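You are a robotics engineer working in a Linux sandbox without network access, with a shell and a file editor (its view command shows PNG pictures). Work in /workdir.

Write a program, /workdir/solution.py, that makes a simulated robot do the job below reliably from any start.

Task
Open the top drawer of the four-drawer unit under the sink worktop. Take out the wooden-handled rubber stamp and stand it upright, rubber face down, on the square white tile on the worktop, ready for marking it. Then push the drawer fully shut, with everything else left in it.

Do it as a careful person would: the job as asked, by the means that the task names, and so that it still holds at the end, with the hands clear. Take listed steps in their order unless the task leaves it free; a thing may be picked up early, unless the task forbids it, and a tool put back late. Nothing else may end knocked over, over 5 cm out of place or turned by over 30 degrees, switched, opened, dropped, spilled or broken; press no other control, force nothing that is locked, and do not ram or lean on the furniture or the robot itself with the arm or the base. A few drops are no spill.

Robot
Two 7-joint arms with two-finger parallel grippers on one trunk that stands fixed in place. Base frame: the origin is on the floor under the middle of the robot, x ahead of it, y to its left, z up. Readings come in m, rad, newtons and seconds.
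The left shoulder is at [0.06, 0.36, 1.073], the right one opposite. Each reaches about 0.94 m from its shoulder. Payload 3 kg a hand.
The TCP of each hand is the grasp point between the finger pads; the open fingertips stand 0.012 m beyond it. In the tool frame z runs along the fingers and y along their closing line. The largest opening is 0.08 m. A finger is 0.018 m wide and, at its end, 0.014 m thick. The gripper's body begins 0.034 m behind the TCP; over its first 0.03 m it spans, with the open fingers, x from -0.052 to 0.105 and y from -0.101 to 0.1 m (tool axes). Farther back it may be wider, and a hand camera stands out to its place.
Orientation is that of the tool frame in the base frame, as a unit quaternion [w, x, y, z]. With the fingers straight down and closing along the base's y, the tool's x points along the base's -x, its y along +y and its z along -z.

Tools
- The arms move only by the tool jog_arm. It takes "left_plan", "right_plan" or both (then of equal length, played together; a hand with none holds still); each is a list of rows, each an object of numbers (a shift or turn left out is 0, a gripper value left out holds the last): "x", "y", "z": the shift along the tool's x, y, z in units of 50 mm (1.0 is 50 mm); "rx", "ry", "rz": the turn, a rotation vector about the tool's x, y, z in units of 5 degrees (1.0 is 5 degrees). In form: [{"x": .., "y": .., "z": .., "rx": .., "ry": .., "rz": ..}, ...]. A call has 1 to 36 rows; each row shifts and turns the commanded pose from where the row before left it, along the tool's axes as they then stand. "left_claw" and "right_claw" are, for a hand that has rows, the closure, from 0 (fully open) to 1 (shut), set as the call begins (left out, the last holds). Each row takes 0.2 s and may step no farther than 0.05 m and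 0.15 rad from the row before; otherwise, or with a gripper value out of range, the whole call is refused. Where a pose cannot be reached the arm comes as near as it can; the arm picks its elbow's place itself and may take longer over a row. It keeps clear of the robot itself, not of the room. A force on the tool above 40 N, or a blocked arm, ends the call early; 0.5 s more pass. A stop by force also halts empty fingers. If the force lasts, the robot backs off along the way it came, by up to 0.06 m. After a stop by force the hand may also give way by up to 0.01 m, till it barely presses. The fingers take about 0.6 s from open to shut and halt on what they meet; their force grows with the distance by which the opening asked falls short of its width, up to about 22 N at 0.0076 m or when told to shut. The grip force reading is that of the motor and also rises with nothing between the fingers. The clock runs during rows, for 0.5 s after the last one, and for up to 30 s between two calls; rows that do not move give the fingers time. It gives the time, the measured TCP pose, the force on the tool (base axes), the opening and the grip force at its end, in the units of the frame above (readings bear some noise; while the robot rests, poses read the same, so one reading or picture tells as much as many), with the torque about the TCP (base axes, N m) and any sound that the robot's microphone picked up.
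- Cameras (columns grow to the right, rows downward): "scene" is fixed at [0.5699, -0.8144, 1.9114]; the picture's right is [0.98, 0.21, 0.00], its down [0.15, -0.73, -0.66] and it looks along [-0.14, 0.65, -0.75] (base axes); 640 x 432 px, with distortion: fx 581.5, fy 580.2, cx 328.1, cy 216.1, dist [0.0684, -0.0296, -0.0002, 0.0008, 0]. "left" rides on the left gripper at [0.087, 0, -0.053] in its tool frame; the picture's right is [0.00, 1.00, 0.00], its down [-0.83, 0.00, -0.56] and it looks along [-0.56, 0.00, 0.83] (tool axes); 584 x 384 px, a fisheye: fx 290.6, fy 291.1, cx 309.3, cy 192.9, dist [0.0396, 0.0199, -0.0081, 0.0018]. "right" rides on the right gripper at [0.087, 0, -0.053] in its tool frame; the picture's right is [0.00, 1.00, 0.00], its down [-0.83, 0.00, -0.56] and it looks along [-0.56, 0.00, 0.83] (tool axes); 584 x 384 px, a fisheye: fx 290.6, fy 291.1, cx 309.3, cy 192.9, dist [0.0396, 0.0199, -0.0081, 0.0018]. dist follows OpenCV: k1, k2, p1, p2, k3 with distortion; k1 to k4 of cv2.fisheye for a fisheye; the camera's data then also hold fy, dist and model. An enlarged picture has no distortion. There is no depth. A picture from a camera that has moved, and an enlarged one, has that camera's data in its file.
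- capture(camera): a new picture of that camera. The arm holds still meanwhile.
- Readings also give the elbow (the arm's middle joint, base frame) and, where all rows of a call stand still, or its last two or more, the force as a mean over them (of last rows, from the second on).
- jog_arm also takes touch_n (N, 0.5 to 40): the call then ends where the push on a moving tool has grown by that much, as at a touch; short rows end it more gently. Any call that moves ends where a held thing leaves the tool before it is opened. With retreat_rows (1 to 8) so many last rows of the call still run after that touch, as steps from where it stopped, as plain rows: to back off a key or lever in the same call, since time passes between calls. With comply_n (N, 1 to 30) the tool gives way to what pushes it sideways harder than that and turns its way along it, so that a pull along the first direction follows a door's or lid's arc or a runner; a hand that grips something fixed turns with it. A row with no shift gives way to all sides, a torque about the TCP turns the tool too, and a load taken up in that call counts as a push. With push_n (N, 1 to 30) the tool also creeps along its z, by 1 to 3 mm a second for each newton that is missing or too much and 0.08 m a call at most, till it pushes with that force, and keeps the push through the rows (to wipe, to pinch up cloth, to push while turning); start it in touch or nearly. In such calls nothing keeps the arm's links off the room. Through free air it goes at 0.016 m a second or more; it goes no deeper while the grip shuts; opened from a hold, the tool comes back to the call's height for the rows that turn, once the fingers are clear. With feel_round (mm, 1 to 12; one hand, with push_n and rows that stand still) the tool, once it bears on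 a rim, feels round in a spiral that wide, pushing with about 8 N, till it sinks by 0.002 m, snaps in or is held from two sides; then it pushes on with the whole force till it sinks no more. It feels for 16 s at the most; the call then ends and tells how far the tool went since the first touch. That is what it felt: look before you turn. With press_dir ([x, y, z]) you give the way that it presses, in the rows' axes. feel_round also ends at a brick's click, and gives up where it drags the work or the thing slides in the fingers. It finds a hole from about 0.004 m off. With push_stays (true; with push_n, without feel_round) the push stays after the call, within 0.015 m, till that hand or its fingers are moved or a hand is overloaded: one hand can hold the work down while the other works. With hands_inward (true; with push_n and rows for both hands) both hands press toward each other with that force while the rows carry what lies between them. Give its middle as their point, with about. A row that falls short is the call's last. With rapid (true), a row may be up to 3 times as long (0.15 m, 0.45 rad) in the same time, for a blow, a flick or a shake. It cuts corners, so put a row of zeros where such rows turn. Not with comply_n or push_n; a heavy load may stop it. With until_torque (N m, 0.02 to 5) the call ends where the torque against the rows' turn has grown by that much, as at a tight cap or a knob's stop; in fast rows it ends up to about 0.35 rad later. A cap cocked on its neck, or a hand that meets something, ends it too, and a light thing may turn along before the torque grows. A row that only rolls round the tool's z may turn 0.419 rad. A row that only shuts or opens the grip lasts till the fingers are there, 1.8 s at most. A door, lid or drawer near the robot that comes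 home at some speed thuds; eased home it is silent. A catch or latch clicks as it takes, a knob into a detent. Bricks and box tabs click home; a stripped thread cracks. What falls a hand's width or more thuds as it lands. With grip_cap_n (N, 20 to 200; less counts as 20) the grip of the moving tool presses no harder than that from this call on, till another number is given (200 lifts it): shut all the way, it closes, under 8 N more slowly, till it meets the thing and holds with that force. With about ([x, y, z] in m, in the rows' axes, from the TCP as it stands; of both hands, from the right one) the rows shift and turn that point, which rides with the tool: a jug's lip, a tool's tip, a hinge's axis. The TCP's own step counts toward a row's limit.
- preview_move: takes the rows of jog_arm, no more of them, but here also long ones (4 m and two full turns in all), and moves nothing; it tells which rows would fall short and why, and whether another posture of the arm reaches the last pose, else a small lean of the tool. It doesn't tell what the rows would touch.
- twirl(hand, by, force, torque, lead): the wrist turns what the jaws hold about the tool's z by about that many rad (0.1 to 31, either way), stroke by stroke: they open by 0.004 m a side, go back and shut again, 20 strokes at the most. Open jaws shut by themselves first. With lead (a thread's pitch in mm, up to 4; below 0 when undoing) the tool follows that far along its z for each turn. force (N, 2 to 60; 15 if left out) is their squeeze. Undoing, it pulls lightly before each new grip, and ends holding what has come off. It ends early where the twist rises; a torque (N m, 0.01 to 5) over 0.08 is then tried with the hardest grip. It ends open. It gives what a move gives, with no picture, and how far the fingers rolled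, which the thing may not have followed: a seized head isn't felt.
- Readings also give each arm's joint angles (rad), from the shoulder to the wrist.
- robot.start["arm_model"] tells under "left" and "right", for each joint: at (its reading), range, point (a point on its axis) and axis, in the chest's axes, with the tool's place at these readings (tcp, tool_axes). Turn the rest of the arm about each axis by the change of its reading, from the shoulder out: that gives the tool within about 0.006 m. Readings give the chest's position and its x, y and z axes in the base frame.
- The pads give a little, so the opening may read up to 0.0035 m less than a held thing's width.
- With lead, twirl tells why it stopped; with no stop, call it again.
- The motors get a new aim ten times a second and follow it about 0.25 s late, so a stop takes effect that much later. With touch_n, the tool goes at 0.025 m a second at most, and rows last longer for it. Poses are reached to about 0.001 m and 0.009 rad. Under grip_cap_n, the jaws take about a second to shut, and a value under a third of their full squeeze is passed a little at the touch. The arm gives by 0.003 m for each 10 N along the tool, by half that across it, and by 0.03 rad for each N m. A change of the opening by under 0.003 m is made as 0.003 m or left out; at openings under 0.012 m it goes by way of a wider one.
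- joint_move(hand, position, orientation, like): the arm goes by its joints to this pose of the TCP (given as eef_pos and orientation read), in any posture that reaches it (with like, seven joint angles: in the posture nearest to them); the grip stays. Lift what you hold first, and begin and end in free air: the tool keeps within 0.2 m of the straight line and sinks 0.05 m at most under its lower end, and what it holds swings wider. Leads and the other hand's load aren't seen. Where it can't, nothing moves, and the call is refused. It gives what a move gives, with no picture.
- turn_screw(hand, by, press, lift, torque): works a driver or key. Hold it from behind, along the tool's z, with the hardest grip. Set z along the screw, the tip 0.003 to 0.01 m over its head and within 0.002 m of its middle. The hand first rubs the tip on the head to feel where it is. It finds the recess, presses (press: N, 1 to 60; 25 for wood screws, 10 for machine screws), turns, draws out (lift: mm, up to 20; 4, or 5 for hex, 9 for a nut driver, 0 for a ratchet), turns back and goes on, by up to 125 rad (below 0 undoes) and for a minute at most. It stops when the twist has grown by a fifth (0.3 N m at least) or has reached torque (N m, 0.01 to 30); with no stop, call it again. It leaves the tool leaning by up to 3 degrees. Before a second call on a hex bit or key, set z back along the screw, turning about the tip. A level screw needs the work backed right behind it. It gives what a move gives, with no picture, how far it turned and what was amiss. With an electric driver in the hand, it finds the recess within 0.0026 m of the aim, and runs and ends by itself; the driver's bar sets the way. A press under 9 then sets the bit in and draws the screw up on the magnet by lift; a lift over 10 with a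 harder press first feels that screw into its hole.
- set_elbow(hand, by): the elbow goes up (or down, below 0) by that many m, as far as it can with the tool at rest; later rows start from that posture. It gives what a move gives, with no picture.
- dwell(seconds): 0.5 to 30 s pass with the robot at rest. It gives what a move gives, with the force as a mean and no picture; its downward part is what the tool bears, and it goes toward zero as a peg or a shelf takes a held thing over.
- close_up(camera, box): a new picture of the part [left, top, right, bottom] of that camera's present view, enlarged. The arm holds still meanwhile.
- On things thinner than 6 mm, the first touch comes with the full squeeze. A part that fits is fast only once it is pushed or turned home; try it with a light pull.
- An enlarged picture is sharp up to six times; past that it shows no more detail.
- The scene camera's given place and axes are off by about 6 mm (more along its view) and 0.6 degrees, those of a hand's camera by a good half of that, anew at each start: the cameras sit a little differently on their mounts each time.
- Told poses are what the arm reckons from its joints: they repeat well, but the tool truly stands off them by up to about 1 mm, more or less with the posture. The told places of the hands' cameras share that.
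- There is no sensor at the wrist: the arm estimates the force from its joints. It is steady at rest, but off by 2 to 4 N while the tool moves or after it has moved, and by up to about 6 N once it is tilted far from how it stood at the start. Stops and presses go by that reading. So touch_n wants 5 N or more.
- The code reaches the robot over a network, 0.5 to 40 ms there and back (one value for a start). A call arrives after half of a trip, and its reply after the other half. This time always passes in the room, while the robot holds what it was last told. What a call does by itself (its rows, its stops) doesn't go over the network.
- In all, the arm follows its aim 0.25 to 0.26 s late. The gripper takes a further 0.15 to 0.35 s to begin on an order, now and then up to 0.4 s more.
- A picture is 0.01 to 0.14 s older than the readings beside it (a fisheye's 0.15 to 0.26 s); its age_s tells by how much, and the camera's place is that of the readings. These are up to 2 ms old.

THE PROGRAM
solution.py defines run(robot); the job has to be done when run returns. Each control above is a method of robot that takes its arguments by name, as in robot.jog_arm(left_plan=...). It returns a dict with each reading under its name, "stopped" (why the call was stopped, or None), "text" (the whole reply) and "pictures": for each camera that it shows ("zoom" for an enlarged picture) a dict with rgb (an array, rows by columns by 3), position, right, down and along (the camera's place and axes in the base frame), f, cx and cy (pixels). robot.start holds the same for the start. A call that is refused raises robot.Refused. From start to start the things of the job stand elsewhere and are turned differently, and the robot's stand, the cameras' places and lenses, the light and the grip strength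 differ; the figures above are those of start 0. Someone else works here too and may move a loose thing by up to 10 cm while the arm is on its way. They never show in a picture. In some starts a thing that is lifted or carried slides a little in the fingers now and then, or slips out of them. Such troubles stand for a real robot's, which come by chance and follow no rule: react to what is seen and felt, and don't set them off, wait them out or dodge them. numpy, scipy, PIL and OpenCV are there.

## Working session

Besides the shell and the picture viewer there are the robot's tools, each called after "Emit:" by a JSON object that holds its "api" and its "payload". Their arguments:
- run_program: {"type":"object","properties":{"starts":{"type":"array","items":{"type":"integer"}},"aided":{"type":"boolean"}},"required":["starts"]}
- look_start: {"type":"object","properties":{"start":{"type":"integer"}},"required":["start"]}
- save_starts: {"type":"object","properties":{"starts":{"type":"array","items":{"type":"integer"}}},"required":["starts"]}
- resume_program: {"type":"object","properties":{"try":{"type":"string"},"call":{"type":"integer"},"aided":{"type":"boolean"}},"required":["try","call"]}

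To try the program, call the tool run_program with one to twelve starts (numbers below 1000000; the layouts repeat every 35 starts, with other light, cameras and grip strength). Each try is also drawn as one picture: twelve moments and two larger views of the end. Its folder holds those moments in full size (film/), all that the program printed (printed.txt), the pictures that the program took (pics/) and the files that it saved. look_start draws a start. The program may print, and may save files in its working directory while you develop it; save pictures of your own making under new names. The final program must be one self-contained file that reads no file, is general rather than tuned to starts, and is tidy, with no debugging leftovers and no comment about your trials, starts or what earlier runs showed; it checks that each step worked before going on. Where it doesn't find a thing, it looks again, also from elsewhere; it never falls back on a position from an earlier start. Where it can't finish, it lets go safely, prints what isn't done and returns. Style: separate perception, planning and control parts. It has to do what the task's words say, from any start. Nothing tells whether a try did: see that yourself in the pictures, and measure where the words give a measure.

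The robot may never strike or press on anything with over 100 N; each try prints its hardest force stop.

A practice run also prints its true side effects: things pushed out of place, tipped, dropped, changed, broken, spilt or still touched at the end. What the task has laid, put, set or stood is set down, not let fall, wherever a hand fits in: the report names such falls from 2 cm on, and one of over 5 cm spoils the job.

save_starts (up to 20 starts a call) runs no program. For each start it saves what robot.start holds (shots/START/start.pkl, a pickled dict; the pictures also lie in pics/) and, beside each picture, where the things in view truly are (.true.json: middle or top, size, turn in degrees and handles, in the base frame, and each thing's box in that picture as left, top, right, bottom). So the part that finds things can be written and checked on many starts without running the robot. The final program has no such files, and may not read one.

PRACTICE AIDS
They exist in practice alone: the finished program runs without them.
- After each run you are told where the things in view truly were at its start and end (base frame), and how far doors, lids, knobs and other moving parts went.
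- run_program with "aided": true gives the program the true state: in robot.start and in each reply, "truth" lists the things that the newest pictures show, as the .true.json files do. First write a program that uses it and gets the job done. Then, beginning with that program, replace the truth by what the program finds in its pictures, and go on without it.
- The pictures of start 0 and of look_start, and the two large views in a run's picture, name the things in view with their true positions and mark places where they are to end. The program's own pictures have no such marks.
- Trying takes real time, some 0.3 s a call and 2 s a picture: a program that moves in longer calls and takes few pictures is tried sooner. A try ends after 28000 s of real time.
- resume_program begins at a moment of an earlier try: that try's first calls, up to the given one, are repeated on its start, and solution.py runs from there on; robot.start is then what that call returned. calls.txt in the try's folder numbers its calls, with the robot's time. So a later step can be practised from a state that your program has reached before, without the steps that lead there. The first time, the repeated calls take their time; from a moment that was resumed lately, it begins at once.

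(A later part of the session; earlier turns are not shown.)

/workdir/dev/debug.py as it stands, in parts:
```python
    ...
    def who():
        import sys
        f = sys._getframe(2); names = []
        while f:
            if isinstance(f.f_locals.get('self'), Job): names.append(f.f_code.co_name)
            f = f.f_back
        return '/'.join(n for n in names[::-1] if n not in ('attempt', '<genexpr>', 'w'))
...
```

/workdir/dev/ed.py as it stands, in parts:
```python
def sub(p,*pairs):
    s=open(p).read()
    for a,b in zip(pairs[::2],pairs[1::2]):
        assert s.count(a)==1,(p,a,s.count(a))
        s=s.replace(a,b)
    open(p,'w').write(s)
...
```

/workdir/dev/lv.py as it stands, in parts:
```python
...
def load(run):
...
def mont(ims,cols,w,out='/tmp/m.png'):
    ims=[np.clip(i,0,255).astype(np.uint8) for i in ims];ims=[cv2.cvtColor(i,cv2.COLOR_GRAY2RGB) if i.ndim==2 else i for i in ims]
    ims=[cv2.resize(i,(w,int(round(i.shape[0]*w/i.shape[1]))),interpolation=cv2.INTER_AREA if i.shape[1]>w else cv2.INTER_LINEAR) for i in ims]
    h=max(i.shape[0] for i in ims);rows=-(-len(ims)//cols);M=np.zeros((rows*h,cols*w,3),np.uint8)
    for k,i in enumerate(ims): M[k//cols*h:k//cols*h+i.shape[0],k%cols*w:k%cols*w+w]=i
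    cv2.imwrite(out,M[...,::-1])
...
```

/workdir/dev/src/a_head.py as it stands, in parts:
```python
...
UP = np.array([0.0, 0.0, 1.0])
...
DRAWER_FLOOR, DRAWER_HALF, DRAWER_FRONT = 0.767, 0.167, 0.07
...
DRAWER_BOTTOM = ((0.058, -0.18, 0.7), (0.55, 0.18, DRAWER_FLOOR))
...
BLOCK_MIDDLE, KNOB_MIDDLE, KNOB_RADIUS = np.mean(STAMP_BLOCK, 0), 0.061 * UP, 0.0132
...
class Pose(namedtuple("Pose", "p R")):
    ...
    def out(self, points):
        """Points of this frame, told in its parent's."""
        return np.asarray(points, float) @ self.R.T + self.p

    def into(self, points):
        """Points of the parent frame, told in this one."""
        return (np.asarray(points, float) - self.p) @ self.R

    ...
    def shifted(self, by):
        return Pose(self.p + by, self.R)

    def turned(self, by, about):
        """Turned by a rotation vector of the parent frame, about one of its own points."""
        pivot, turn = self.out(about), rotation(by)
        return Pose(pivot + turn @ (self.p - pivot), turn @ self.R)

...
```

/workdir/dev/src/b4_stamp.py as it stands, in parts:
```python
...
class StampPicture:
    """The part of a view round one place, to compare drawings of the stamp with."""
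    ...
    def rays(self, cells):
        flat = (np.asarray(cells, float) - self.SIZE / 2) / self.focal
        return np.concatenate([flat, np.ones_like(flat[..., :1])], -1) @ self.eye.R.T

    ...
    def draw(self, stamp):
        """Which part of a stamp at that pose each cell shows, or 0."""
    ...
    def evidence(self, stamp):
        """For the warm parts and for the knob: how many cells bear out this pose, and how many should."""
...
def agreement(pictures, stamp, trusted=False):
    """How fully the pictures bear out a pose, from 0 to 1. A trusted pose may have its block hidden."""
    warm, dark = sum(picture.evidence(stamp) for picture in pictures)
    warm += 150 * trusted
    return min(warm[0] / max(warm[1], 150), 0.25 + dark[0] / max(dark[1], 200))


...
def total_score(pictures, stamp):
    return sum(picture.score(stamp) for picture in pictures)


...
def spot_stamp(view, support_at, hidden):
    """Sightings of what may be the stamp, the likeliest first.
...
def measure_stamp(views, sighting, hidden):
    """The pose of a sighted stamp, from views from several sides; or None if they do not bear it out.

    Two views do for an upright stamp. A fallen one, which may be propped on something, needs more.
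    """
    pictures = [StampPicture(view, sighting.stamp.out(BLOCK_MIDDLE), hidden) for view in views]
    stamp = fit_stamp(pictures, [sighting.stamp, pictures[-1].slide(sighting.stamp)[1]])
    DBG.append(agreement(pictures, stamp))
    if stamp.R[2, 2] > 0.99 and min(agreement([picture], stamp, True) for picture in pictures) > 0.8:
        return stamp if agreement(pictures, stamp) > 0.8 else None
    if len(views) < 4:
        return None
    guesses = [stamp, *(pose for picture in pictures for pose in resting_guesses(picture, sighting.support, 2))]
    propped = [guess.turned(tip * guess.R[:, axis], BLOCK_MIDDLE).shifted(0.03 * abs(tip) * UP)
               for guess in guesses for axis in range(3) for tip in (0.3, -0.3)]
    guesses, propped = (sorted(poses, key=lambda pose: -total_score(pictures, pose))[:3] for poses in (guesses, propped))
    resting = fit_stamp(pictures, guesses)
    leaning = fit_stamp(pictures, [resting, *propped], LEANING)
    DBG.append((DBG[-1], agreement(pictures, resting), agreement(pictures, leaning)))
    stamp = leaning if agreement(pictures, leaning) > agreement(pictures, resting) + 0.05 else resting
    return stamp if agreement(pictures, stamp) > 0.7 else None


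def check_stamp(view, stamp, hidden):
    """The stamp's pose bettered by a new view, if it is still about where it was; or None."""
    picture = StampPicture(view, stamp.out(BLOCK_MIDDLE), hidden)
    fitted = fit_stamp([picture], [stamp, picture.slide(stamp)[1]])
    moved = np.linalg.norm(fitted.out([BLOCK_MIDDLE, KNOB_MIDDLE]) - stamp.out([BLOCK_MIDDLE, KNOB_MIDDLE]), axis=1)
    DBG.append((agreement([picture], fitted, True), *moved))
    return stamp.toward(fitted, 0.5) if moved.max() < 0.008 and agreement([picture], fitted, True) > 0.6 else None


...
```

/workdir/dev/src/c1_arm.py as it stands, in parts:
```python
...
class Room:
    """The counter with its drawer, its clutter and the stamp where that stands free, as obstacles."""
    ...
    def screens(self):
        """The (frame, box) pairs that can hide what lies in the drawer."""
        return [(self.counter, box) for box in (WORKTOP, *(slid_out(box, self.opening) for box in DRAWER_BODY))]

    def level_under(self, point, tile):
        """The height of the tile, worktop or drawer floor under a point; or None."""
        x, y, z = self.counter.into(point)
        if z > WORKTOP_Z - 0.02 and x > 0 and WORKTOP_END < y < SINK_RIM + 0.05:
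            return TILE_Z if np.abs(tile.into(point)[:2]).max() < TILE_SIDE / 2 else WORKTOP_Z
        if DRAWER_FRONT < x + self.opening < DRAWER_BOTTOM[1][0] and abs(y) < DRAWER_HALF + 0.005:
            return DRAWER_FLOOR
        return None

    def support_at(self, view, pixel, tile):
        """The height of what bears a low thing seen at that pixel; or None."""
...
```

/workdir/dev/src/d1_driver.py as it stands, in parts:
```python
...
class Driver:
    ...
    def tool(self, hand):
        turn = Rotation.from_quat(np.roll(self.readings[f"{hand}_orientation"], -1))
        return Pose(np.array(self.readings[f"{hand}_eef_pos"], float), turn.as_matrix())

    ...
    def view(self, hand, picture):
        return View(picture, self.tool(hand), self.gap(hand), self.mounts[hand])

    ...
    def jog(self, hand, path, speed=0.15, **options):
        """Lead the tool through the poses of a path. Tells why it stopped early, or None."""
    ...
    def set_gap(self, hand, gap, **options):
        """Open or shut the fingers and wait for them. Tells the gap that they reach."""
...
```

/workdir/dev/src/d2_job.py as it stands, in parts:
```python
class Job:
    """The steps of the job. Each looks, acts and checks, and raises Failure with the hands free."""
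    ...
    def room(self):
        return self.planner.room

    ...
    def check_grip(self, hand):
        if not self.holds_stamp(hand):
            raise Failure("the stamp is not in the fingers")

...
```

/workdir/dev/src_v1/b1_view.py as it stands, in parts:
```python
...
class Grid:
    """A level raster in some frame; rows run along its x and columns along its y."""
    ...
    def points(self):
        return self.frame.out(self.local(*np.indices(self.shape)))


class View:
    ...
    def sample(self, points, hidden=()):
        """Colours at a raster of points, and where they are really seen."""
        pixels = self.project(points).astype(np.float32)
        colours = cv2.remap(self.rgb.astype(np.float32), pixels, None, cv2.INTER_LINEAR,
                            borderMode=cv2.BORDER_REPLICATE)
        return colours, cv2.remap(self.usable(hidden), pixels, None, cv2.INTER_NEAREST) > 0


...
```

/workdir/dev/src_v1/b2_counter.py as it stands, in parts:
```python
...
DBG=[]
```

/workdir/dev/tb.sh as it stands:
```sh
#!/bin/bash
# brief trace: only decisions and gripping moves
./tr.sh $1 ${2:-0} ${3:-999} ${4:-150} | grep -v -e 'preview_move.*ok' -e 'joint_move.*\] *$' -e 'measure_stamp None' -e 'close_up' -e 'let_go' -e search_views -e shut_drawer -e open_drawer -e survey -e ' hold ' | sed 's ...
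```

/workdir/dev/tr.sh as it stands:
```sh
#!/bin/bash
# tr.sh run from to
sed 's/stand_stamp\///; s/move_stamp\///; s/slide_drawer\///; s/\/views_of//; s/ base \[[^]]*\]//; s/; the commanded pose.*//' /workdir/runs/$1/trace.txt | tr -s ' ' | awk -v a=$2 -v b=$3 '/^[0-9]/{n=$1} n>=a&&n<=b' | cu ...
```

```bash
cd /workdir/dev && ./tb.sh $(ls ../runs | tail -1)
```

```text
 find_tile [ 0.785 -0.009 0.917] yaw 4.1 up 1.00 0.7765821
 find_opening 0.2983 0.16068226
 spot_stamp [-0.055 0.068 0.783] yaw -168.6 up -0.04 0.34 
11 151  l locate_stamp [-0.102 0.007 0.961] g0.0799 F [1.8 0.7 3.3] 
 spot_stamp [-0.002 0.057 0.783] yaw -42.3 up -0.04 0.76 
 spot_stamp [ 0.099 -0.13 0.802] yaw -154.9 up -0.34 0.43 ; [-0.051 0.071 0.783] base [0.5268, 0.0344] yaw -173.8 up -0.04 0.33 
 spot_stamp [ 0.137 -0.113 0.783] yaw 60.7 up -0.04 0.61 ; [-0.05 0.068 0.783] base [0.5276, 0.0313] yaw -171.5 up -0.04 0.55 
 spot_stamp [-0.059 0.069 0.783] yaw -164.5 up -0.04 0.42 ; [-0.006 0.007 0.783] base [0.5715, -0.0294] yaw -100.1 up -0.04 0.31 ; [ 0.098 -0.061 0.80
 spot_stamp [-0.057 0.067 0.783] yaw -167.8 up -0.04 0.61 ; [0.091 0.074 0.945] base [0.6679, 0.0379] yaw 35.2 up -0.34 0.16 
 spot_stamp [0.004 0.051 0.802] yaw -165.0 up -0.34 0.55 ; [-0.059 0.069 0.783] base [0.5182, 0.0325] yaw -165.0 up -0.04 0.48 
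 spot_stamp [-0.003 0.057 0.783] yaw -42.3 up -0.04 0.73 
123 388  l widen_drawer/slide_drawer [-0.325 -0.045 0.943] g0.0377 F [ 3.3 -0.2 0.5] 
124 389  l widen_drawer/slide_drawer [-0.325 -0.046 0.832] g0.0377 F [4.5 0.2 3.3] 
125 390  l widen_drawer/take_handle [-0.3 -0.045 0.807] g0.0377 F [3.1 2.4 1.9] 
126 392  l widen_drawer/take_handle [-0.3 -0.045 0.807] g0.0119 F [4.1 2.4 3.6] 
127 393  l widen_drawer/slide_leg/slide [-0.34 -0.045 0.807] g0.0119 F [ 7.6 -0.6 1.2] 
128 395  l widen_drawer/slide_drawer [-0.34 -0.045 0.807] g0.0377 F [4.6 1.7 1.2] 
129 396  l widen_drawer/slide_drawer [-0.365 -0.044 0.832] g0.0377 F [4.8 1.1 0.9] 
130 398  l widen_drawer/slide_drawer [-0.365 -0.045 0.943] g0.0377 F [4.5 1.4 1. ] 
 find_opening 0.3384 0.16039768
 spot_stamp [-0.096 0.068 0.783] yaw -167.9 up -0.04 0.40 
143 423  l locate_stamp [-0.143 0.006 0.961] g0.0799 F [2.2 2.7 1.9] 
 spot_stamp [-0.1 0.067 0.783] yaw -165.0 up -0.04 0.64 
 spot_stamp [ 0.095 -0.115 0.783] yaw 60.0 up -0.04 0.56 ; [-0.098 0.075 0.783] base [0.4791, 0.0384] yaw -165.0 up -0.04 0.25 
 spot_stamp [ 0.102 -0.101 0.783] yaw 78.6 up -0.04 0.57 ; [-0.092 0.068 0.783] base [0.4849, 0.0311] yaw -170.8 up -0.04 0.57 ; [-0.092 0.069 0.783] 
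 spot_stamp [ 0.104 -0.084 0.783] yaw 99.4 up -0.04 0.62 ; [-0.098 0.07 0.783] base [0.479, 0.0336] yaw -165.0 up -0.04 0.40 ; [-0.099 0.07 0.783] bas
 spot_stamp [0.056 0.094 0.945] yaw -165.0 up -0.34 0.28 ; [0.082 0.071 0.945] base [0.6594, 0.0344] yaw 34.9 up -0.34 0.16 
 spot_stamp [-0.1 0.069 0.783] yaw -165.0 up -0.04 0.57 ; [0.125 0.131 0.926] base [0.7024, 0.0947] yaw 75.0 up -0.04 0.25 ; [ 0.006 -0.013 0.783] bas
 spot_stamp [-0.102 0.066 0.783] yaw -163.9 up -0.04 0.69 ; [0.005 0.001 0.783] base [0.5822, -0.0357] yaw -116.4 up -0.04 0.17 
 spot_stamp [-0.097 0.068 0.783] yaw -167.9 up -0.04 0.40 
 spot_stamp [-0.101 0.066 0.783] yaw -163.9 up -0.04 0.63 
 spot_stamp [ 0.096 -0.114 0.783] yaw 60.0 up -0.04 0.57 ; [-0.097 0.076 0.783] base [0.4806, 0.0394] yaw -165.0 up -0.04 0.24 
 spot_stamp [ 0.096 -0.112 0.783] yaw 62.0 up -0.04 0.59 ; [-0.089 0.068 0.783] base [0.4882, 0.0314] yaw -171.3 up -0.04 0.55 ; [-0.089 0.068 0.783] 
 spot_stamp [ 0.104 -0.089 0.783] yaw 94.9 up -0.04 0.63 ; [-0.098 0.07 0.783] base [0.479, 0.0333] yaw -165.0 up -0.04 0.37 ; [-0.099 0.07 0.783] bas
 spot_stamp [0.056 0.094 0.945] yaw -165.5 up -0.34 0.32 ; [-0.101 0.065 0.783] base [0.4767, 0.0288] yaw -165.0 up -0.04 0.31 
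 spot_stamp [-0.102 0.069 0.783] yaw -163.9 up -0.04 0.62 ; [ 0.006 -0.013 0.783] base [0.5834, -0.0499] yaw -120.0 up -0.04 0.21 
 spot_stamp [-0.101 0.067 0.783] yaw -165.0 up -0.04 0.66 ; [0.005 0.001 0.783] base [0.5823, -0.0356] yaw -117.5 up -0.04 0.17 
 spot_stamp [-0.097 0.068 0.783] yaw -167.5 up -0.04 0.39 
 spot_stamp [-0.099 0.067 0.783] yaw -165.0 up -0.04 0.63 
 spot_stamp [ 0.096 -0.114 0.783] yaw 58.9 up -0.04 0.57 ; [-0.097 0.076 0.783] base [0.4807, 0.0392] yaw -165.0 up -0.04 0.24 
 spot_stamp [ 0.101 -0.093 0.783] yaw 85.6 up -0.04 0.60 ; [-0.093 0.068 0.783] base [0.4848, 0.031] yaw -171.3 up -0.04 0.55 ; [-0.089 0.068 0.783] b
 spot_stamp [ 0.104 -0.096 0.783] yaw 86.5 up -0.04 0.63 ; [-0.098 0.07 0.783] base [0.479, 0.0332] yaw -165.0 up -0.04 0.39 ; [-0.098 0.07 0.783] bas
 spot_stamp [-0.1 0.066 0.783] yaw -166.6 up -0.04 0.40 
 spot_stamp [-0.101 0.069 0.783] yaw -165.0 up -0.04 0.64 ; [ 0.006 -0.011 0.783] base [0.5838, -0.0479] yaw -118.9 up -0.04 0.21 
 spot_stamp [-0.101 0.066 0.783] yaw -164.3 up -0.04 0.68 
 spot_stamp [-0.096 0.068 0.783] yaw -167.9 up -0.04 0.39 
 spot_stamp [-0.101 0.066 0.783] yaw -164.3 up -0.04 0.69 
 spot_stamp [ 0.094 -0.117 0.783] yaw 57.5 up -0.04 0.58 ; [-0.096 0.076 0.783] base [0.4816, 0.0398] yaw -165.0 up -0.04 0.24 
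402 990 joint_move r locate_stamp/aim/go/travel [ 0.027 -0.186 1.015] g0.0799 F [-1.5 0.3 0.6] posture off [-0.163 -0.001 0.16 0.003 0.021 -0.009 -0.0
 spot_stamp [ 0.102 -0.093 0.783] yaw 85.6 up -0.04 0.60 ; [-0.094 0.067 0.783] base [0.4833, 0.0307] yaw -170.8 up -0.04 0.57 ; [-0.089 0.068 0.783] 
 spot_stamp [ 0.103 -0.097 0.783] yaw 84.2 up -0.04 0.64 ; [-0.098 0.07 0.783] base [0.4789, 0.0331] yaw -165.0 up -0.04 0.39 ; [-0.1 0.069 0.783] bas
 measure_stamp [-0.097 0.07 0.794] yaw -171.3 up -0.28 [0.343 0.348 0.712]
 pick right (2, 0.0, 0.0, 0.3, 0) 0.09 room 20.3
433 1065  r take_stamp [-0.071 0.041 0.881] g0.0799 F [-1.1 -0.5 1.3] 
 check_stamp [-0.097 0.069 0.794] yaw -172.0 up -0.28 [0.603 0.001 0.002]
436 1068  r take_stamp [-0.071 0.041 0.881] g0.0388 F [-1.1 -0.5 1.3] 
437 1069  r take_stamp [-0.074 0.048 0.846] g0.0388 F [-1.4 -1. 1.4] 
438 1071  r take_stamp [-0.076 0.058 0.811] g0.0388 F [-0.8 0.1 0.2] 
439 1073  r take_stamp [-0.076 0.058 0.811] g0.0194 F [-0.6 0. 0.6] 
440 1075  r take_stamp/lead [-0.07 0.038 0.941] g0.0000 F [ 0.7 1.6 -1.9]  9 (right hand): the held thing left the tool
 spot_stamp [-0.168 0.035 0.783] yaw 68.7 up -0.04 0.99 
 measure_stamp [-0.168 0.035 0.783] yaw 68.9 up -0.04 [0.981 0.985 0.981]
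 pick right (0, 0.0, 0.0, 0.0, 0) 0.07 room 16.3
461 1122  r take_stamp [-0.155 0.03 0.865] g0.0799 F [ 0.2 -0.4 1.7] 
 check_stamp [-0.167 0.035 0.783] yaw 68.3 up -0.04 [0.959 0.001 0.002]
464 1125  r take_stamp [-0.155 0.03 0.865] g0.0799 F [ 0.2 -0.3 1.4] 
465 1126  r take_stamp [-0.155 0.03 0.83 ] g0.0799 F [1. 0.7 0. ] 
466 1128  r take_stamp [-0.155 0.031 0.795] g0.0799 F [-1.2 0.4 0.7] 
467 1130  r take_stamp [-0.155 0.031 0.795] g0.0592 F [-1.1 0.4 0.7] 
468 1134  r take_stamp/lead [-0.156 0.031 1.032] g0.0592 F [-0.6 0.6 -0.5] 
 check_held same [0.944 0.974 5.739]
472 1140  r deliver/carry/lead [ 0.048 -0.1 1.008] g0.0592 F [-0.3 0.8 -1.1] 
 check_held same [0.947 0.972 5.356]
475 1143  r set_down [ 0.048 -0.1 0.96 ] g0.0592 F [-0.4 -0.2 -0.3] 
476 1148  r set_down [ 0.048 -0.099 0.938] g0.0592 F [0.1 2. 0.4]  22 (right hand): the force on the tool changed by as much as w
 spot_stamp [ 0.039 -0.089 0.926] yaw 44.6 up -0.04 0.99 
 measure_stamp [ 0.038 -0.09 0.926] yaw 44.6 up -0.04 [0.955 0.955 0.968]
 find_tile [0.207 0.028 0.917] yaw 6.1 up 1.00 0.7857646
 pick right (-1.15, 0.0, 0.007) 2.02 room 4.5
494 1189  r take_stamp [ 0.083 -0.135 1. ] g0.0782 F [0.3 1.8 0.8] 
 check_stamp [ 0.039 -0.09 0.926] yaw 44.6 up -0.04 [0.971 0.002 0.002]
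497 1192  r take_stamp [ 0.083 -0.135 1. ] g0.0384 F [0.3 1.4 0.6] 
498 1193  r take_stamp [ 0.083 -0.135 0.965] g0.0384 F [-0.4 2.6 0.6] 
499 1196  r take_stamp [ 0.084 -0.135 0.929] g0.0384 F [1. 1.8 1.7] 
500 1197  r take_stamp [ 0.084 -0.135 0.929] g0.0258 F [1.1 1.8 1.7] 
501 1199  r take_stamp/lead [ 0.083 -0.135 1.032] g0.0258 F [ 0.7 1.3 -0.3] 
 check_held same [0.727 0.724 9.889]
505 1208  r deliver/carry/lead [0.19 0.003 1.034] g0.0258 F [-1.5 -0.7 -0.5] 
506 1210  r deliver/carry/lead [0.205 0.021 1.052] g0.0258 F [-1.3 0.4 -1. ] 
 check_held same [0.697 0.555 8.878]
 find_tile None 0.38
509 1215  r set_down [0.206 0.022 1.001] g0.0258 F [-1.4 0.3 1.9] 
510 1220  r set_down [0.206 0.023 0.98 ] g0.0258 F [-0.7 0.8 0.6]  23 (right hand): the force on the tool changed by as much as w
 spot_stamp [0.208 0.028 0.917] yaw 166.6 up 1.00 0.97 
 measure_stamp [0.207 0.028 0.917] yaw 166.6 up 1.00 0.9765650348671815
 find_tile [0.208 0.027 0.917] yaw 4.1 up 1.00 0.9057832
 find_opening 0.3382 0.15757768
 find_opening -0.0022 0.1782466
 spot_stamp [0.208 0.028 0.917] yaw 166.1 up 1.00 0.98 
 measure_stamp [0.207 0.028 0.917] yaw 166.1 up 1.00 0.9764763166806287
 find_tile [0.206 0.027 0.917] yaw 4.1 up 1.00 0.9314829
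cpu 293 {'right': array([-0.001, 0.003, -0.002, -0.001, 0.001, -0. ]), 'left': array([-0.001, -0.001, 0.002, 0.001, -0.002, 0.001])}
```

```bash
cd /workdir/dev; grep -n -e 'measure_stamp' -e spot_stamp ../runs/020_start28/trace.txt | head -12 | cut -c1-150; grep close_up ../runs/020_start28/trace.txt | awk '{print $1,$NF}' | awk '$1>400&&$1<465' | tr '\n' ';'; python3 - <<'EOF'
from lv import *
L=load('020_start28');V=L['views']
k=[i for i,v in enumerate(V) if v.who.endswith('take_stamp')][0];print(k)
mont([V[i].rgb for i in (1,2,3,4,k-3,k-2,k,k+1)],4,320)
EOF
```

```text
8:    spot_stamp [-0.055  0.068  0.783] base [0.5222, 0.0319] yaw -168.6 up -0.04 0.34 
14:    measure_stamp None 0.32562255199819645
17:    measure_stamp None 0.23066681986890594
20:    measure_stamp None [0.221 0.247 0.613]
25:    spot_stamp [-0.002  0.057  0.783] base [0.5755, 0.0206] yaw -42.3 up -0.04 0.76 
30:    measure_stamp None 0.21997485786514825
33:    measure_stamp None 0.20082135921433464
37:    measure_stamp None [0.16  0.17  0.168]
43:    spot_stamp [ 0.099 -0.13   0.802] base [0.6765, -0.1662] yaw -154.9 up -0.34 0.43 ; [-0.051  0.071  0.783] base [0.5268, 0.0344] yaw -173.8 up 
47:    measure_stamp None 0.4465131836674187
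50:    measure_stamp None 0.4465131836674187
53:    measure_stamp None [0.447 0.447 0.376]
404 106;407 107;410 108;413 109;416 110;422 111;425 112;428 113;435 114;448 115;452 116;455 117;458 118;463 119;114
```

View /tmp/m.png

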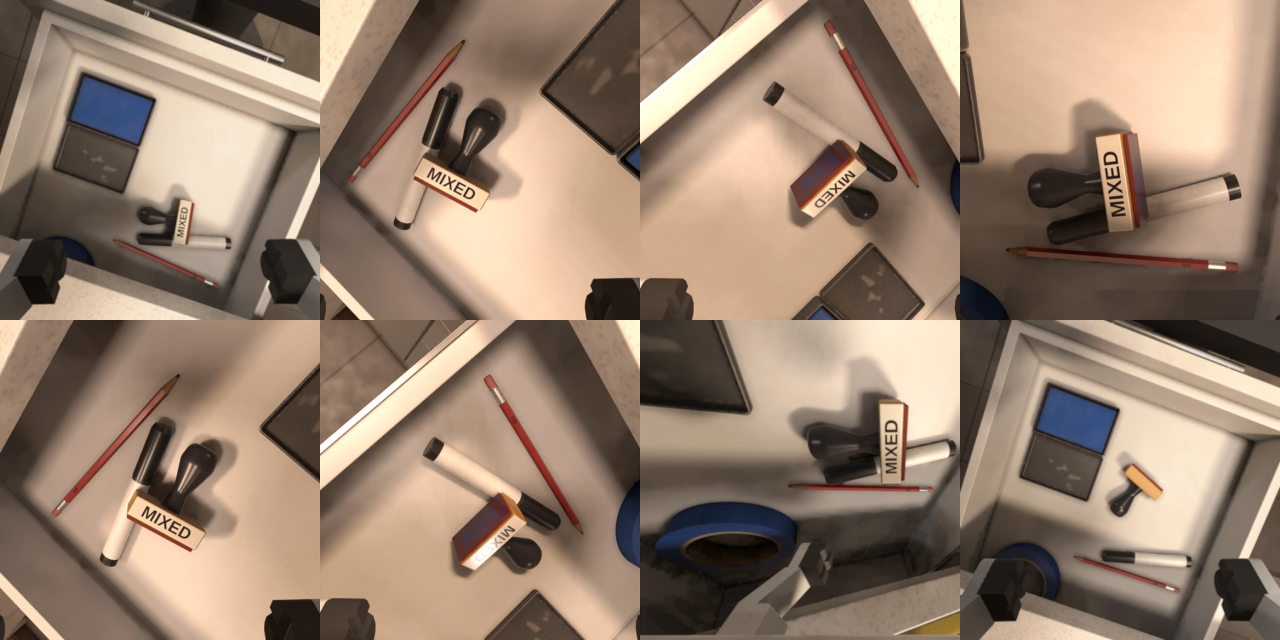

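```bash
cd /workdir/dev && ls ../runs/017_start28 ../runs/020_start28 | tr '\n' ' '; python3 - <<'EOF'
from lv import *
ims=[]
for run,ks in (('017_start28',(10,13)),('020_start28',(1,115,None))):
    L=load(run);V=L['views'];c=L['counter']
    for k in ks:
        if k is None: k=[i for i,v in enumerate(V) if 'shut_drawer' in v.who][0]
        v=V[k];g=Grid(c,(.03-v.opening,.36-v.opening),(-.19,.19),DRAWER_FLOOR+.008,.001);print(run,k,v.who,v.opening)
        ims.append(v.sample(g.points())[0][::-1,::-1])
mont(ims,3,380)
EOF
```

```text
../runs/017_start28: calls.txt film film.png log.pkl pics printed.txt solution.py trace.txt  ../runs/020_start28: calls.txt film film.png log.pkl pics printed.txt solution.py trace.txt 017_start28 10 stand_stamp/locate_stamp/views_of 0.2999533322280036
017_start28 13 stand_stamp/locate_stamp/views_of 0.2999533322280036
020_start28 1 stand_stamp/locate_stamp/search_views/views_of 0.2982616555213928
020_start28 115 stand_stamp/locate_stamp/search_views/views_of 0.3384274770986244
020_start28 131 shut_drawer/measure_opening/views_of 0.3384274770986244
```

View /tmp/m.png

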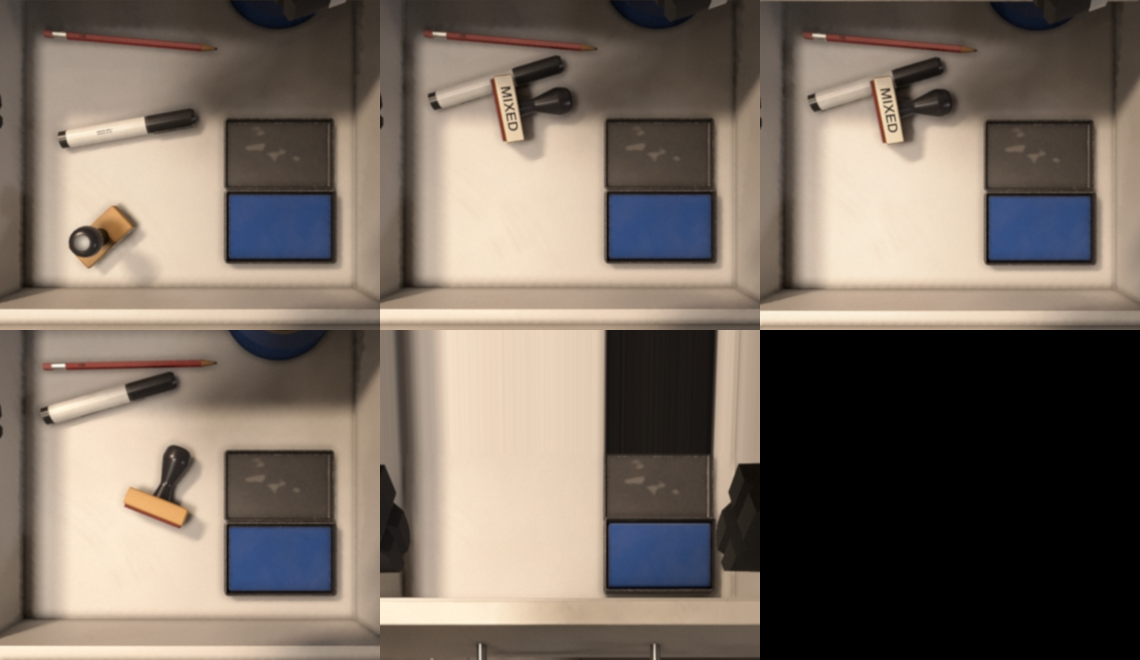

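```bash
cd /workdir/dev && cat > t47.py <<'EOF'
from lv import *
def overlay(p,stamp,view):
    col,_=view.sample(p.eye.p+p.rays(np.dstack(np.indices((p.SIZE,)*2)[::-1])))
    col=cv2.resize(np.clip(col,0,255).astype(np.uint8)[40:180,40:180],None,fx=2.2,fy=2.2);d=cv2.resize(p.draw(stamp)[40:180,40:180],None,fx=2.2,fy=2.2,interpolation=0)
    e=ndimage.maximum_filter(d,2)!=ndimage.minimum_filter(d,2);col[e]=(0,255,0)
    lk=cv2.resize((p.likeness[40:180,40:180][...,[2,0,1]]*255).astype(np.uint8),None,fx=2.2,fy=2.2);lk[e]=255
    return col,lk
if __name__=='__main__':
    L=load(sys.argv[1]);V=[L['views'][int(k)] for k in sys.argv[2].split(',')];room=Room(L['counter'],V[0].opening)
    S=spot_stamp(V[0],lambda px:room.support_at(V[0],px,V[0].tile),room.screens());print([(round(s.agreement,2),L['counter'].into(s.stamp.p)) for s in S])
    fits=[];fs=fit_stamp
    def fit_stamp(*a): r=fs(*a);fits.append(r);return r
    t=time.time();r=measure_stamp(V,S[int(sys.argv[3]) if len(sys.argv)>3 else 0],room.screens());print(DBG[-1],time.time()-t);st=fits[-1]
    P=[StampPicture(v,st.out(BLOCK_MIDDLE),room.screens()) for v in V];print(L['counter'].into(st.p),st.R[2],[p.evidence(st).round().ravel() for p in P],total_score(P,st))
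    O=[overlay(p,st,v) for p,v in zip(P,V)];mont([o[0] for o in O]+[o[1] for o in O],len(V),308)
EOF
python3 t47.py 020_start28 1,2,3,4
```

```text
[(np.float64(0.34), array([-0.0551,  0.0685,  0.7828]))]
(np.float64(0.22101160009511528), np.float64(0.246575785100196), np.float64(0.6128336773120578)) 4.852306842803955Traceback (most recent call last):
  File "/workdir/dev/t47.py", line 13, in <module>
    t=time.time();r=measure_stamp(V,S[int(sys.argv[3]) if len(sys.argv)>3 else 0],room.screens());print(DBG[-1],time.time()-t);st=fits[-1]
                                                                                                                                  ~~~~^^^^
IndexError: list index out of range
```

View /tmp/m.png

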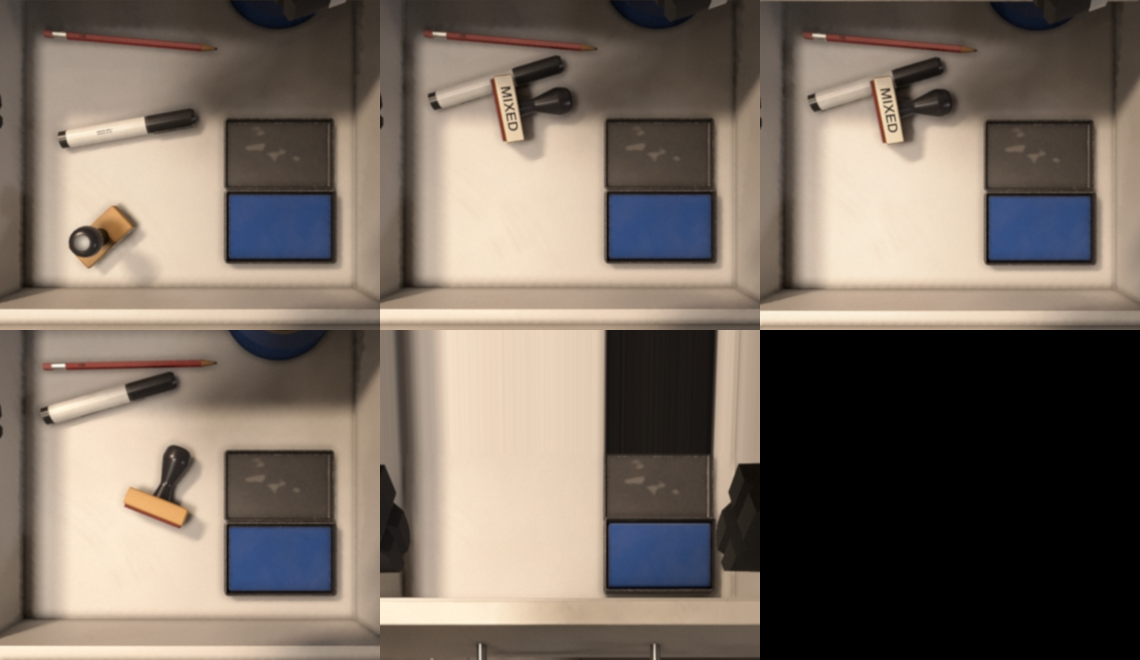

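```bash
cd /workdir/dev && sed -i 's/^    def fit_stamp(\*a).*/    def fs2(*a): r=fs(*a);fits.append(r);return r\n    measure_stamp.__globals__["fit_stamp"]=fs2/' t47.py && python3 t47.py 020_start28 1,2,3,4
```

```text
[(np.float64(0.34), array([-0.0551,  0.0685,  0.7828]))]
(np.float64(0.22101160009511528), np.float64(0.246575785100196), np.float64(0.6128336773120578)) 4.646437644958496
[-0.0562  0.0683  0.7935] [-0.2929 -0.9431 -0.1559] [array([ 115.,  157., 1158., 1158.]), array([ 248.,  481., 1247., 1249.]), array([ 72.,  96., 727., 740.]), array([ 121.,  160., 1005., 1021.])] 2780.420166015625
```

View /tmp/m.png

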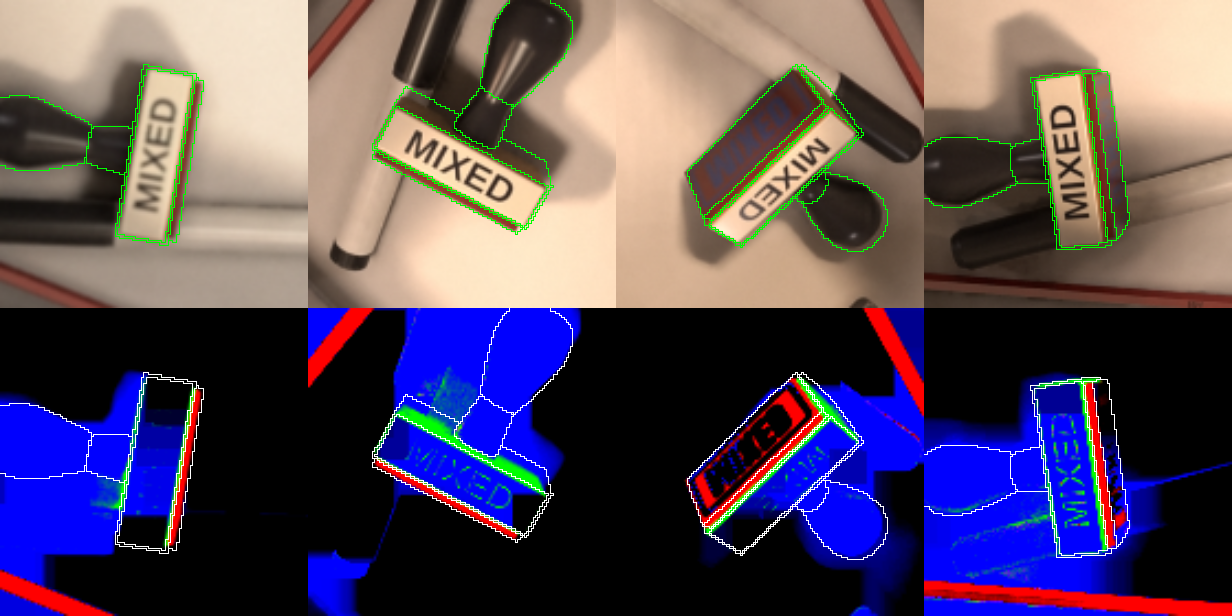

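```bash
cd /workdir/dev && cat > /tmp/e.py <<'EOF'
from ed import *
B='src/b4_stamp.py';C1='src/c1_arm.py'
sub(B,'agreement(pictures, stamp) > 0.7 else None','agreement(pictures, stamp) > 0.52 else None','fitted, True) > 0.6 else None','fitted, True) > 0.5 else None')
sub(C1,'if DRAWER_FRONT < x + self.opening < DRAWER_BOTTOM[1][0] and abs(y)','if DRAWER_FRONT - self.opening < x < 0.01 and abs(y)')
EOF
PYTHONPATH=. python3 /tmp/e.py; cat > drop.py <<'EOF'

# dev: let the stamp fall once during the first lift, to practise the recovery
_lead = Job.lead
def lead_once(s, hand, path, speed):
    if getattr(s, 'dropped', False): return _lead(s, hand, path, speed)
    s.dropped = True
    rng = np.random.default_rng(int(abs(s.tile.p[0]) * 1e5))
    _lead(s, hand, path[:2], speed)
    t = s.driver.tool(hand); tilt = rng.uniform(0.45, 0.6) * rng.choice([-1, 1])
    s.driver.jog(hand, [t.turned(tilt * t.R[:, 1], [0, 0, 0]).shifted(0.03 * UP)], 0.08)
    s.driver.set_gap(hand, 0.06)
    s.driver.jog(hand, [t.shifted(0.03 * UP)], 0.08)
    s.check_grip(hand)
Job.lead = lead_once
EOF
./build.sh debug.py drop.py
```

```text
1917 /workdir/solution.py
```

Emit:
{"api": "run_program", "payload": {"starts": [9,12,16,31,34,6]}}

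```text
start 9: the program ran to its end; ended at 448 s after 216 calls; force stops 0; side effects: stamp tipped; stamp was dropped, not set down; picture: runs/021_start9/film.png
truly, at the start (base frame, m): top worktop drawer middle [1.026, 0.063, 0.788], slid to 0.0 (shut 0.0, open 0.475); blank tile middle [0.857, -0.095, 0.913], turned 41.0 degrees; sponge middle [0.898, 0.22, 0.926]
truly, at the end (base frame, m): top worktop drawer middle [0.627, 0.063, 0.788], slid to 0.3993 (shut 0.0, open 0.475); rubber stamp middle [0.521, 0.17, 0.782], turned 40.0 degrees; blank tile middle [0.857, -0.095, 0.913], turned 41.0 degrees
truly, parts that move: top worktop drawer slides from 0 (shut) to 475 (open) mm: 0 at the start, 0 to 399.3 on the way, 399.3 at the end; water spray trigger turns from 0 (shut) to 20 (open) degrees: -0 at the start, -0 to -0 on the way, -0 at the end; second worktop drawer slides from 0 (shut) to 475 (open) mm: 0 at the start, 0 to 0 on the way, 0 at the end; third worktop drawer slides from 0 (shut) to 475 (open) mm: 0 at the start, 0 to 0 on the way, 0 at the end
Setback: the stamp is not in the fingers.
Setback: the left hand ended 14 mm and 0.00 rad off its goal.
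Setback: the stamp is out of sight or out of reach.
Setback: the stamp is out of sight or out of reach.
Setback: the stamp is out of sight or out of reach.
Setback: the stamp is out of sight or out of reach.
Setback: the stamp is out of sight or out of reach.
Setback: the stamp is out of sight or out of reach.
Not done: stand the stamp on the tile; shut the drawer; see that the stamp still stands on the tile.

start 12: the program ran to its end; ended at 290 s after 158 calls; force stops 0; side effects: none; picture: runs/021_start12/film.png
truly, at the start (base frame, m): top worktop drawer middle [0.822, 0.205, 0.788], slid to 0.0 (shut 0.0, open 0.475); blank tile middle [0.716, 0.305, 0.913], turned -142.0 degrees; sponge middle [0.621, 0.225, 0.926]; water spray trigger middle [0.882, 0.429, 1.09], turned to -0.0 degrees (shut 0.0, open 20.0); storage jar lid middle [0.989, 0.14, 1.004], turned -45.0 degrees
truly, at the end (base frame, m): top worktop drawer middle [0.822, 0.205, 0.788], slid to 0.0 (shut 0.0, open 0.475); rubber stamp middle [0.716, 0.303, 0.954], turned 3.0 degrees; blank tile middle [0.716, 0.305, 0.913], turned -141.0 degrees; tap spout middle [0.615, 0.728, 1.182], turned to 0.0 degrees (shut 0.0, open 60.0); used mixing cup middle [0.119, 0.769, 0.955], turned -45.0 degrees
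truly, parts that move: top worktop drawer slides from 0 (shut) to 475 (open) mm: 0 at the start, 0 to 297.9 on the way, 0 at the end; water spray trigger turns from 0 (shut) to 20 (open) degrees: -0 at the start, -0 to -0 on the way, -0 at the end; tap spout turns from 0 (shut) to 60 (open) degrees: 0 at the start, 0 to 0 on the way, 0 at the end; second worktop drawer slides from 0 (shut) to 475 (open) mm: 0 at the start, 0 to 0 on the way, 0 at the end; third worktop drawer slides from 0 (shut) to 475 (open) mm: 0 at the start, 0 to 0 on the way, 0 at the end; tap lever turns from 0 (shut) to 40 (open) degrees: -0 at the start, -0 to -0 on the way, -0 at the end
Setback: the stamp is not in the fingers.
The stamp stands on the tile and the drawer is shut.

start 16: the program ran to its end; ended at 412 s after 224 calls; force stops 0; side effects: stamp tipped; stamp was dropped, not set down; rubber stamp was let fall 9 cm into its place; picture: runs/021_start16/film.png
truly, at the start (base frame, m): top worktop drawer middle [0.876, -0.186, 0.788], slid to 0.0 (shut 0.0, open 0.475); blank tile middle [0.929, -0.048, 0.913], turned -52.0 degrees; sponge middle [0.748, -0.03, 0.926]
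truly, at the end (base frame, m): top worktop drawer middle [0.578, -0.186, 0.788], slid to 0.2979 (shut 0.0, open 0.475); rubber stamp middle [0.572, -0.065, 0.79], turned -155.0 degrees; blank tile middle [0.929, -0.048, 0.913], turned -52.0 degrees
truly, parts that move: top worktop drawer slides from 0 (shut) to 475 (open) mm: 0 at the start, 0 to 297.9 on the way, 297.9 at the end; water spray trigger turns from 0 (shut) to 20 (open) degrees: -0 at the start, -0 to -0 on the way, -0 at the end; second worktop drawer slides from 0 (shut) to 475 (open) mm: 0 at the start, 0 to 0 on the way, 0 at the end; third worktop drawer slides from 0 (shut) to 475 (open) mm: 0 at the start, 0 to 0 on the way, 0 at the end
Setback: the stamp is not in the fingers.
Setback: the stamp is not seen where it was.
Setback: the stamp is not seen where it was.
Setback: the stamp is not seen where it was.
Setback: the stamp is not seen where it was.
Setback: the stamp is not seen where it was.
Setback: the stamp is not seen where it was.
Setback: the stamp is not seen where it was.
Not done: stand the stamp on the tile; shut the drawer; see that the stamp still stands on the tile.

start 31: the program ran to its end; ended at 397 s after 202 calls; force stops 0; side effects: none; picture: runs/021_start31/film.png
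truly, at the start (base frame, m): top worktop drawer middle [0.826, -0.037, 0.788], slid to 0.0 (shut 0.0, open 0.475); blank tile middle [0.828, 0.072, 0.913], turned -71.0 degrees; sponge middle [0.698, 0.12, 0.926]
truly, at the end (base frame, m): top worktop drawer middle [0.826, -0.037, 0.788], slid to 0.0 (shut 0.0, open 0.475); rubber stamp middle [0.827, 0.076, 0.954], turned 164.0 degrees; blank tile middle [0.828, 0.072, 0.913], turned -71.0 degrees
truly, parts that move: top worktop drawer slides from 0 (shut) to 475 (open) mm: 0 at the start, 0 to 299.5 on the way, 0 at the end; water spray trigger turns from 0 (shut) to 20 (open) degrees: -0 at the start, -0 to -0 on the way, -0 at the end; second worktop drawer slides from 0 (shut) to 475 (open) mm: 0 at the start, 0 to 0 on the way, 0 at the end; third worktop drawer slides from 0 (shut) to 475 (open) mm: 0 at the start, 0 to 0 on the way, 0 at the end; tap spout turns from 0 (shut) to 60 (open) degrees: 0 at the start, 0 to 0 on the way, 0 at the end
Setback: the stamp is not in the fingers.
The stamp stands on the tile and the drawer is shut.

start 34: the program ran to its end; ended at 2442 s after 1069 calls; force stops 0; side effects: stamp was dropped, not set down; picture: runs/021_start34/film.png
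truly, at the start (base frame, m): top worktop drawer middle [0.926, -0.037, 0.788], slid to 0.0 (shut 0.0, open 0.475); blank tile middle [0.924, 0.085, 0.913], turned -153.0 degrees; sponge middle [0.798, 0.12, 0.926]
truly, at the end (base frame, m): top worktop drawer middle [0.629, -0.037, 0.788], slid to 0.2976 (shut 0.0, open 0.475); rubber stamp middle [0.741, -0.093, 0.947], turned 138.0 degrees; blank tile middle [0.924, 0.085, 0.913], turned -153.0 degrees
truly, parts that move: top worktop drawer slides from 0 (shut) to 475 (open) mm: 0 at the start, 0 to 297.6 on the way, 297.6 at the end; water spray trigger turns from 0 (shut) to 20 (open) degrees: -0 at the start, -0 to -0 on the way, -0 at the end; second worktop drawer slides from 0 (shut) to 475 (open) mm: 0 at the start, 0 to 0 on the way, 0 at the end; third worktop drawer slides from 0 (shut) to 475 (open) mm: 0 at the start, 0 to 0 on the way, 0 at the end
Setback: the stamp is not in the fingers.
Setback: the stamp is not in the fingers.
Setback: the stamp is not in the fingers.
Setback: the stamp is not in the fingers.
Setback: the stamp is not in the fingers.
Setback: the stamp does not stand on the tile yet.
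Setback: the stamp is not in the fingers.
Setback: the stamp does not stand on the tile yet.
Not done: stand the stamp on the tile; shut the drawer; see that the stamp still stands on the tile.

start 6: the program ran to its end; ended at 296 s after 158 calls; force stops 0; side effects: marker was pushed out of place; picture: runs/021_start6/film.png
truly, at the start (base frame, m): top worktop drawer middle [0.776, 0.013, 0.788], slid to 0.0 (shut 0.0, open 0.475); blank tile middle [0.886, 0.07, 0.913], turned -97.0 degrees; sponge middle [0.648, 0.17, 0.926]; storage jar lid middle [0.848, -0.15, 1.004], turned -90.0 degrees; storage jar middle [0.848, -0.15, 0.96], turned -90.0 degrees; water spray trigger middle [0.977, 0.13, 1.09], turned to -0.0 degrees (shut 0.0, open 20.0); water spray middle [1.008, 0.13, 1.022], turned 0.0 degrees
truly, at the end (base frame, m): top worktop drawer middle [0.478, 0.013, 0.788], slid to 0.2984 (shut 0.0, open 0.475); rubber stamp middle [0.89, 0.068, 0.954], turned -70.0 degrees; blank tile middle [0.886, 0.07, 0.913], turned -97.0 degrees; water spray trigger middle [0.977, 0.13, 1.09], turned to -0.0 degrees (shut 0.0, open 20.0); water spray middle [1.008, 0.13, 1.022], turned 0.0 degrees; storage jar lid middle [0.848, -0.15, 1.004], turned -90.0 degrees; storage jar middle [0.848, -0.15, 0.96], turned -90.0 degrees; kitchen roll middle [1.048, -0.13, 1.025], turned 180.0 degrees; sponge middle [0.648, 0.17, 0.926]; second worktop drawer middle [0.776, 0.013, 0.643], slid to 0.0 (shut 0.0, open 0.475); small canvas middle [1.022, 0.0, 1.438], turned -90.0 degrees; pencil middle [0.536, 0.074, 0.771], turned -95.0 degrees; mini canvas middle [1.027, 0.23, 1.438], turned -90.0 degrees
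truly, parts that move: top worktop drawer slides from 0 (shut) to 475 (open) mm: 0 at the start, 0 to 298.4 on the way, 298.4 at the end; water spray trigger turns from 0 (shut) to 20 (open) degrees: -0 at the start, -0 to -0 on the way, -0 at the end; second worktop drawer slides from 0 (shut) to 475 (open) mm: 0 at the start, 0 to 0 on the way, 0 at the end; third worktop drawer slides from 0 (shut) to 475 (open) mm: 0 at the start, 0 to 0 on the way, 0 at the end; tap lever turns from 0 (shut) to 40 (open) degrees: -0 at the start, -0 to -0 on the way, -0 at the end
Setback: the stamp is not in the fingers.
Setback: the right arm finds no way back.
Setback: the right arm finds no way back.
Setback: the right arm finds no way back.
Setback: the right arm finds no way back.
Setback: the right arm finds no way back.
Setback: the right arm finds no way back.
Setback: the right arm finds no way back.
Not done: stand the stamp on the tile; shut the drawer; see that the stamp still stands on the tile.
Setback: the right arm finds no way back.
Setback: the right arm finds no way back.
```

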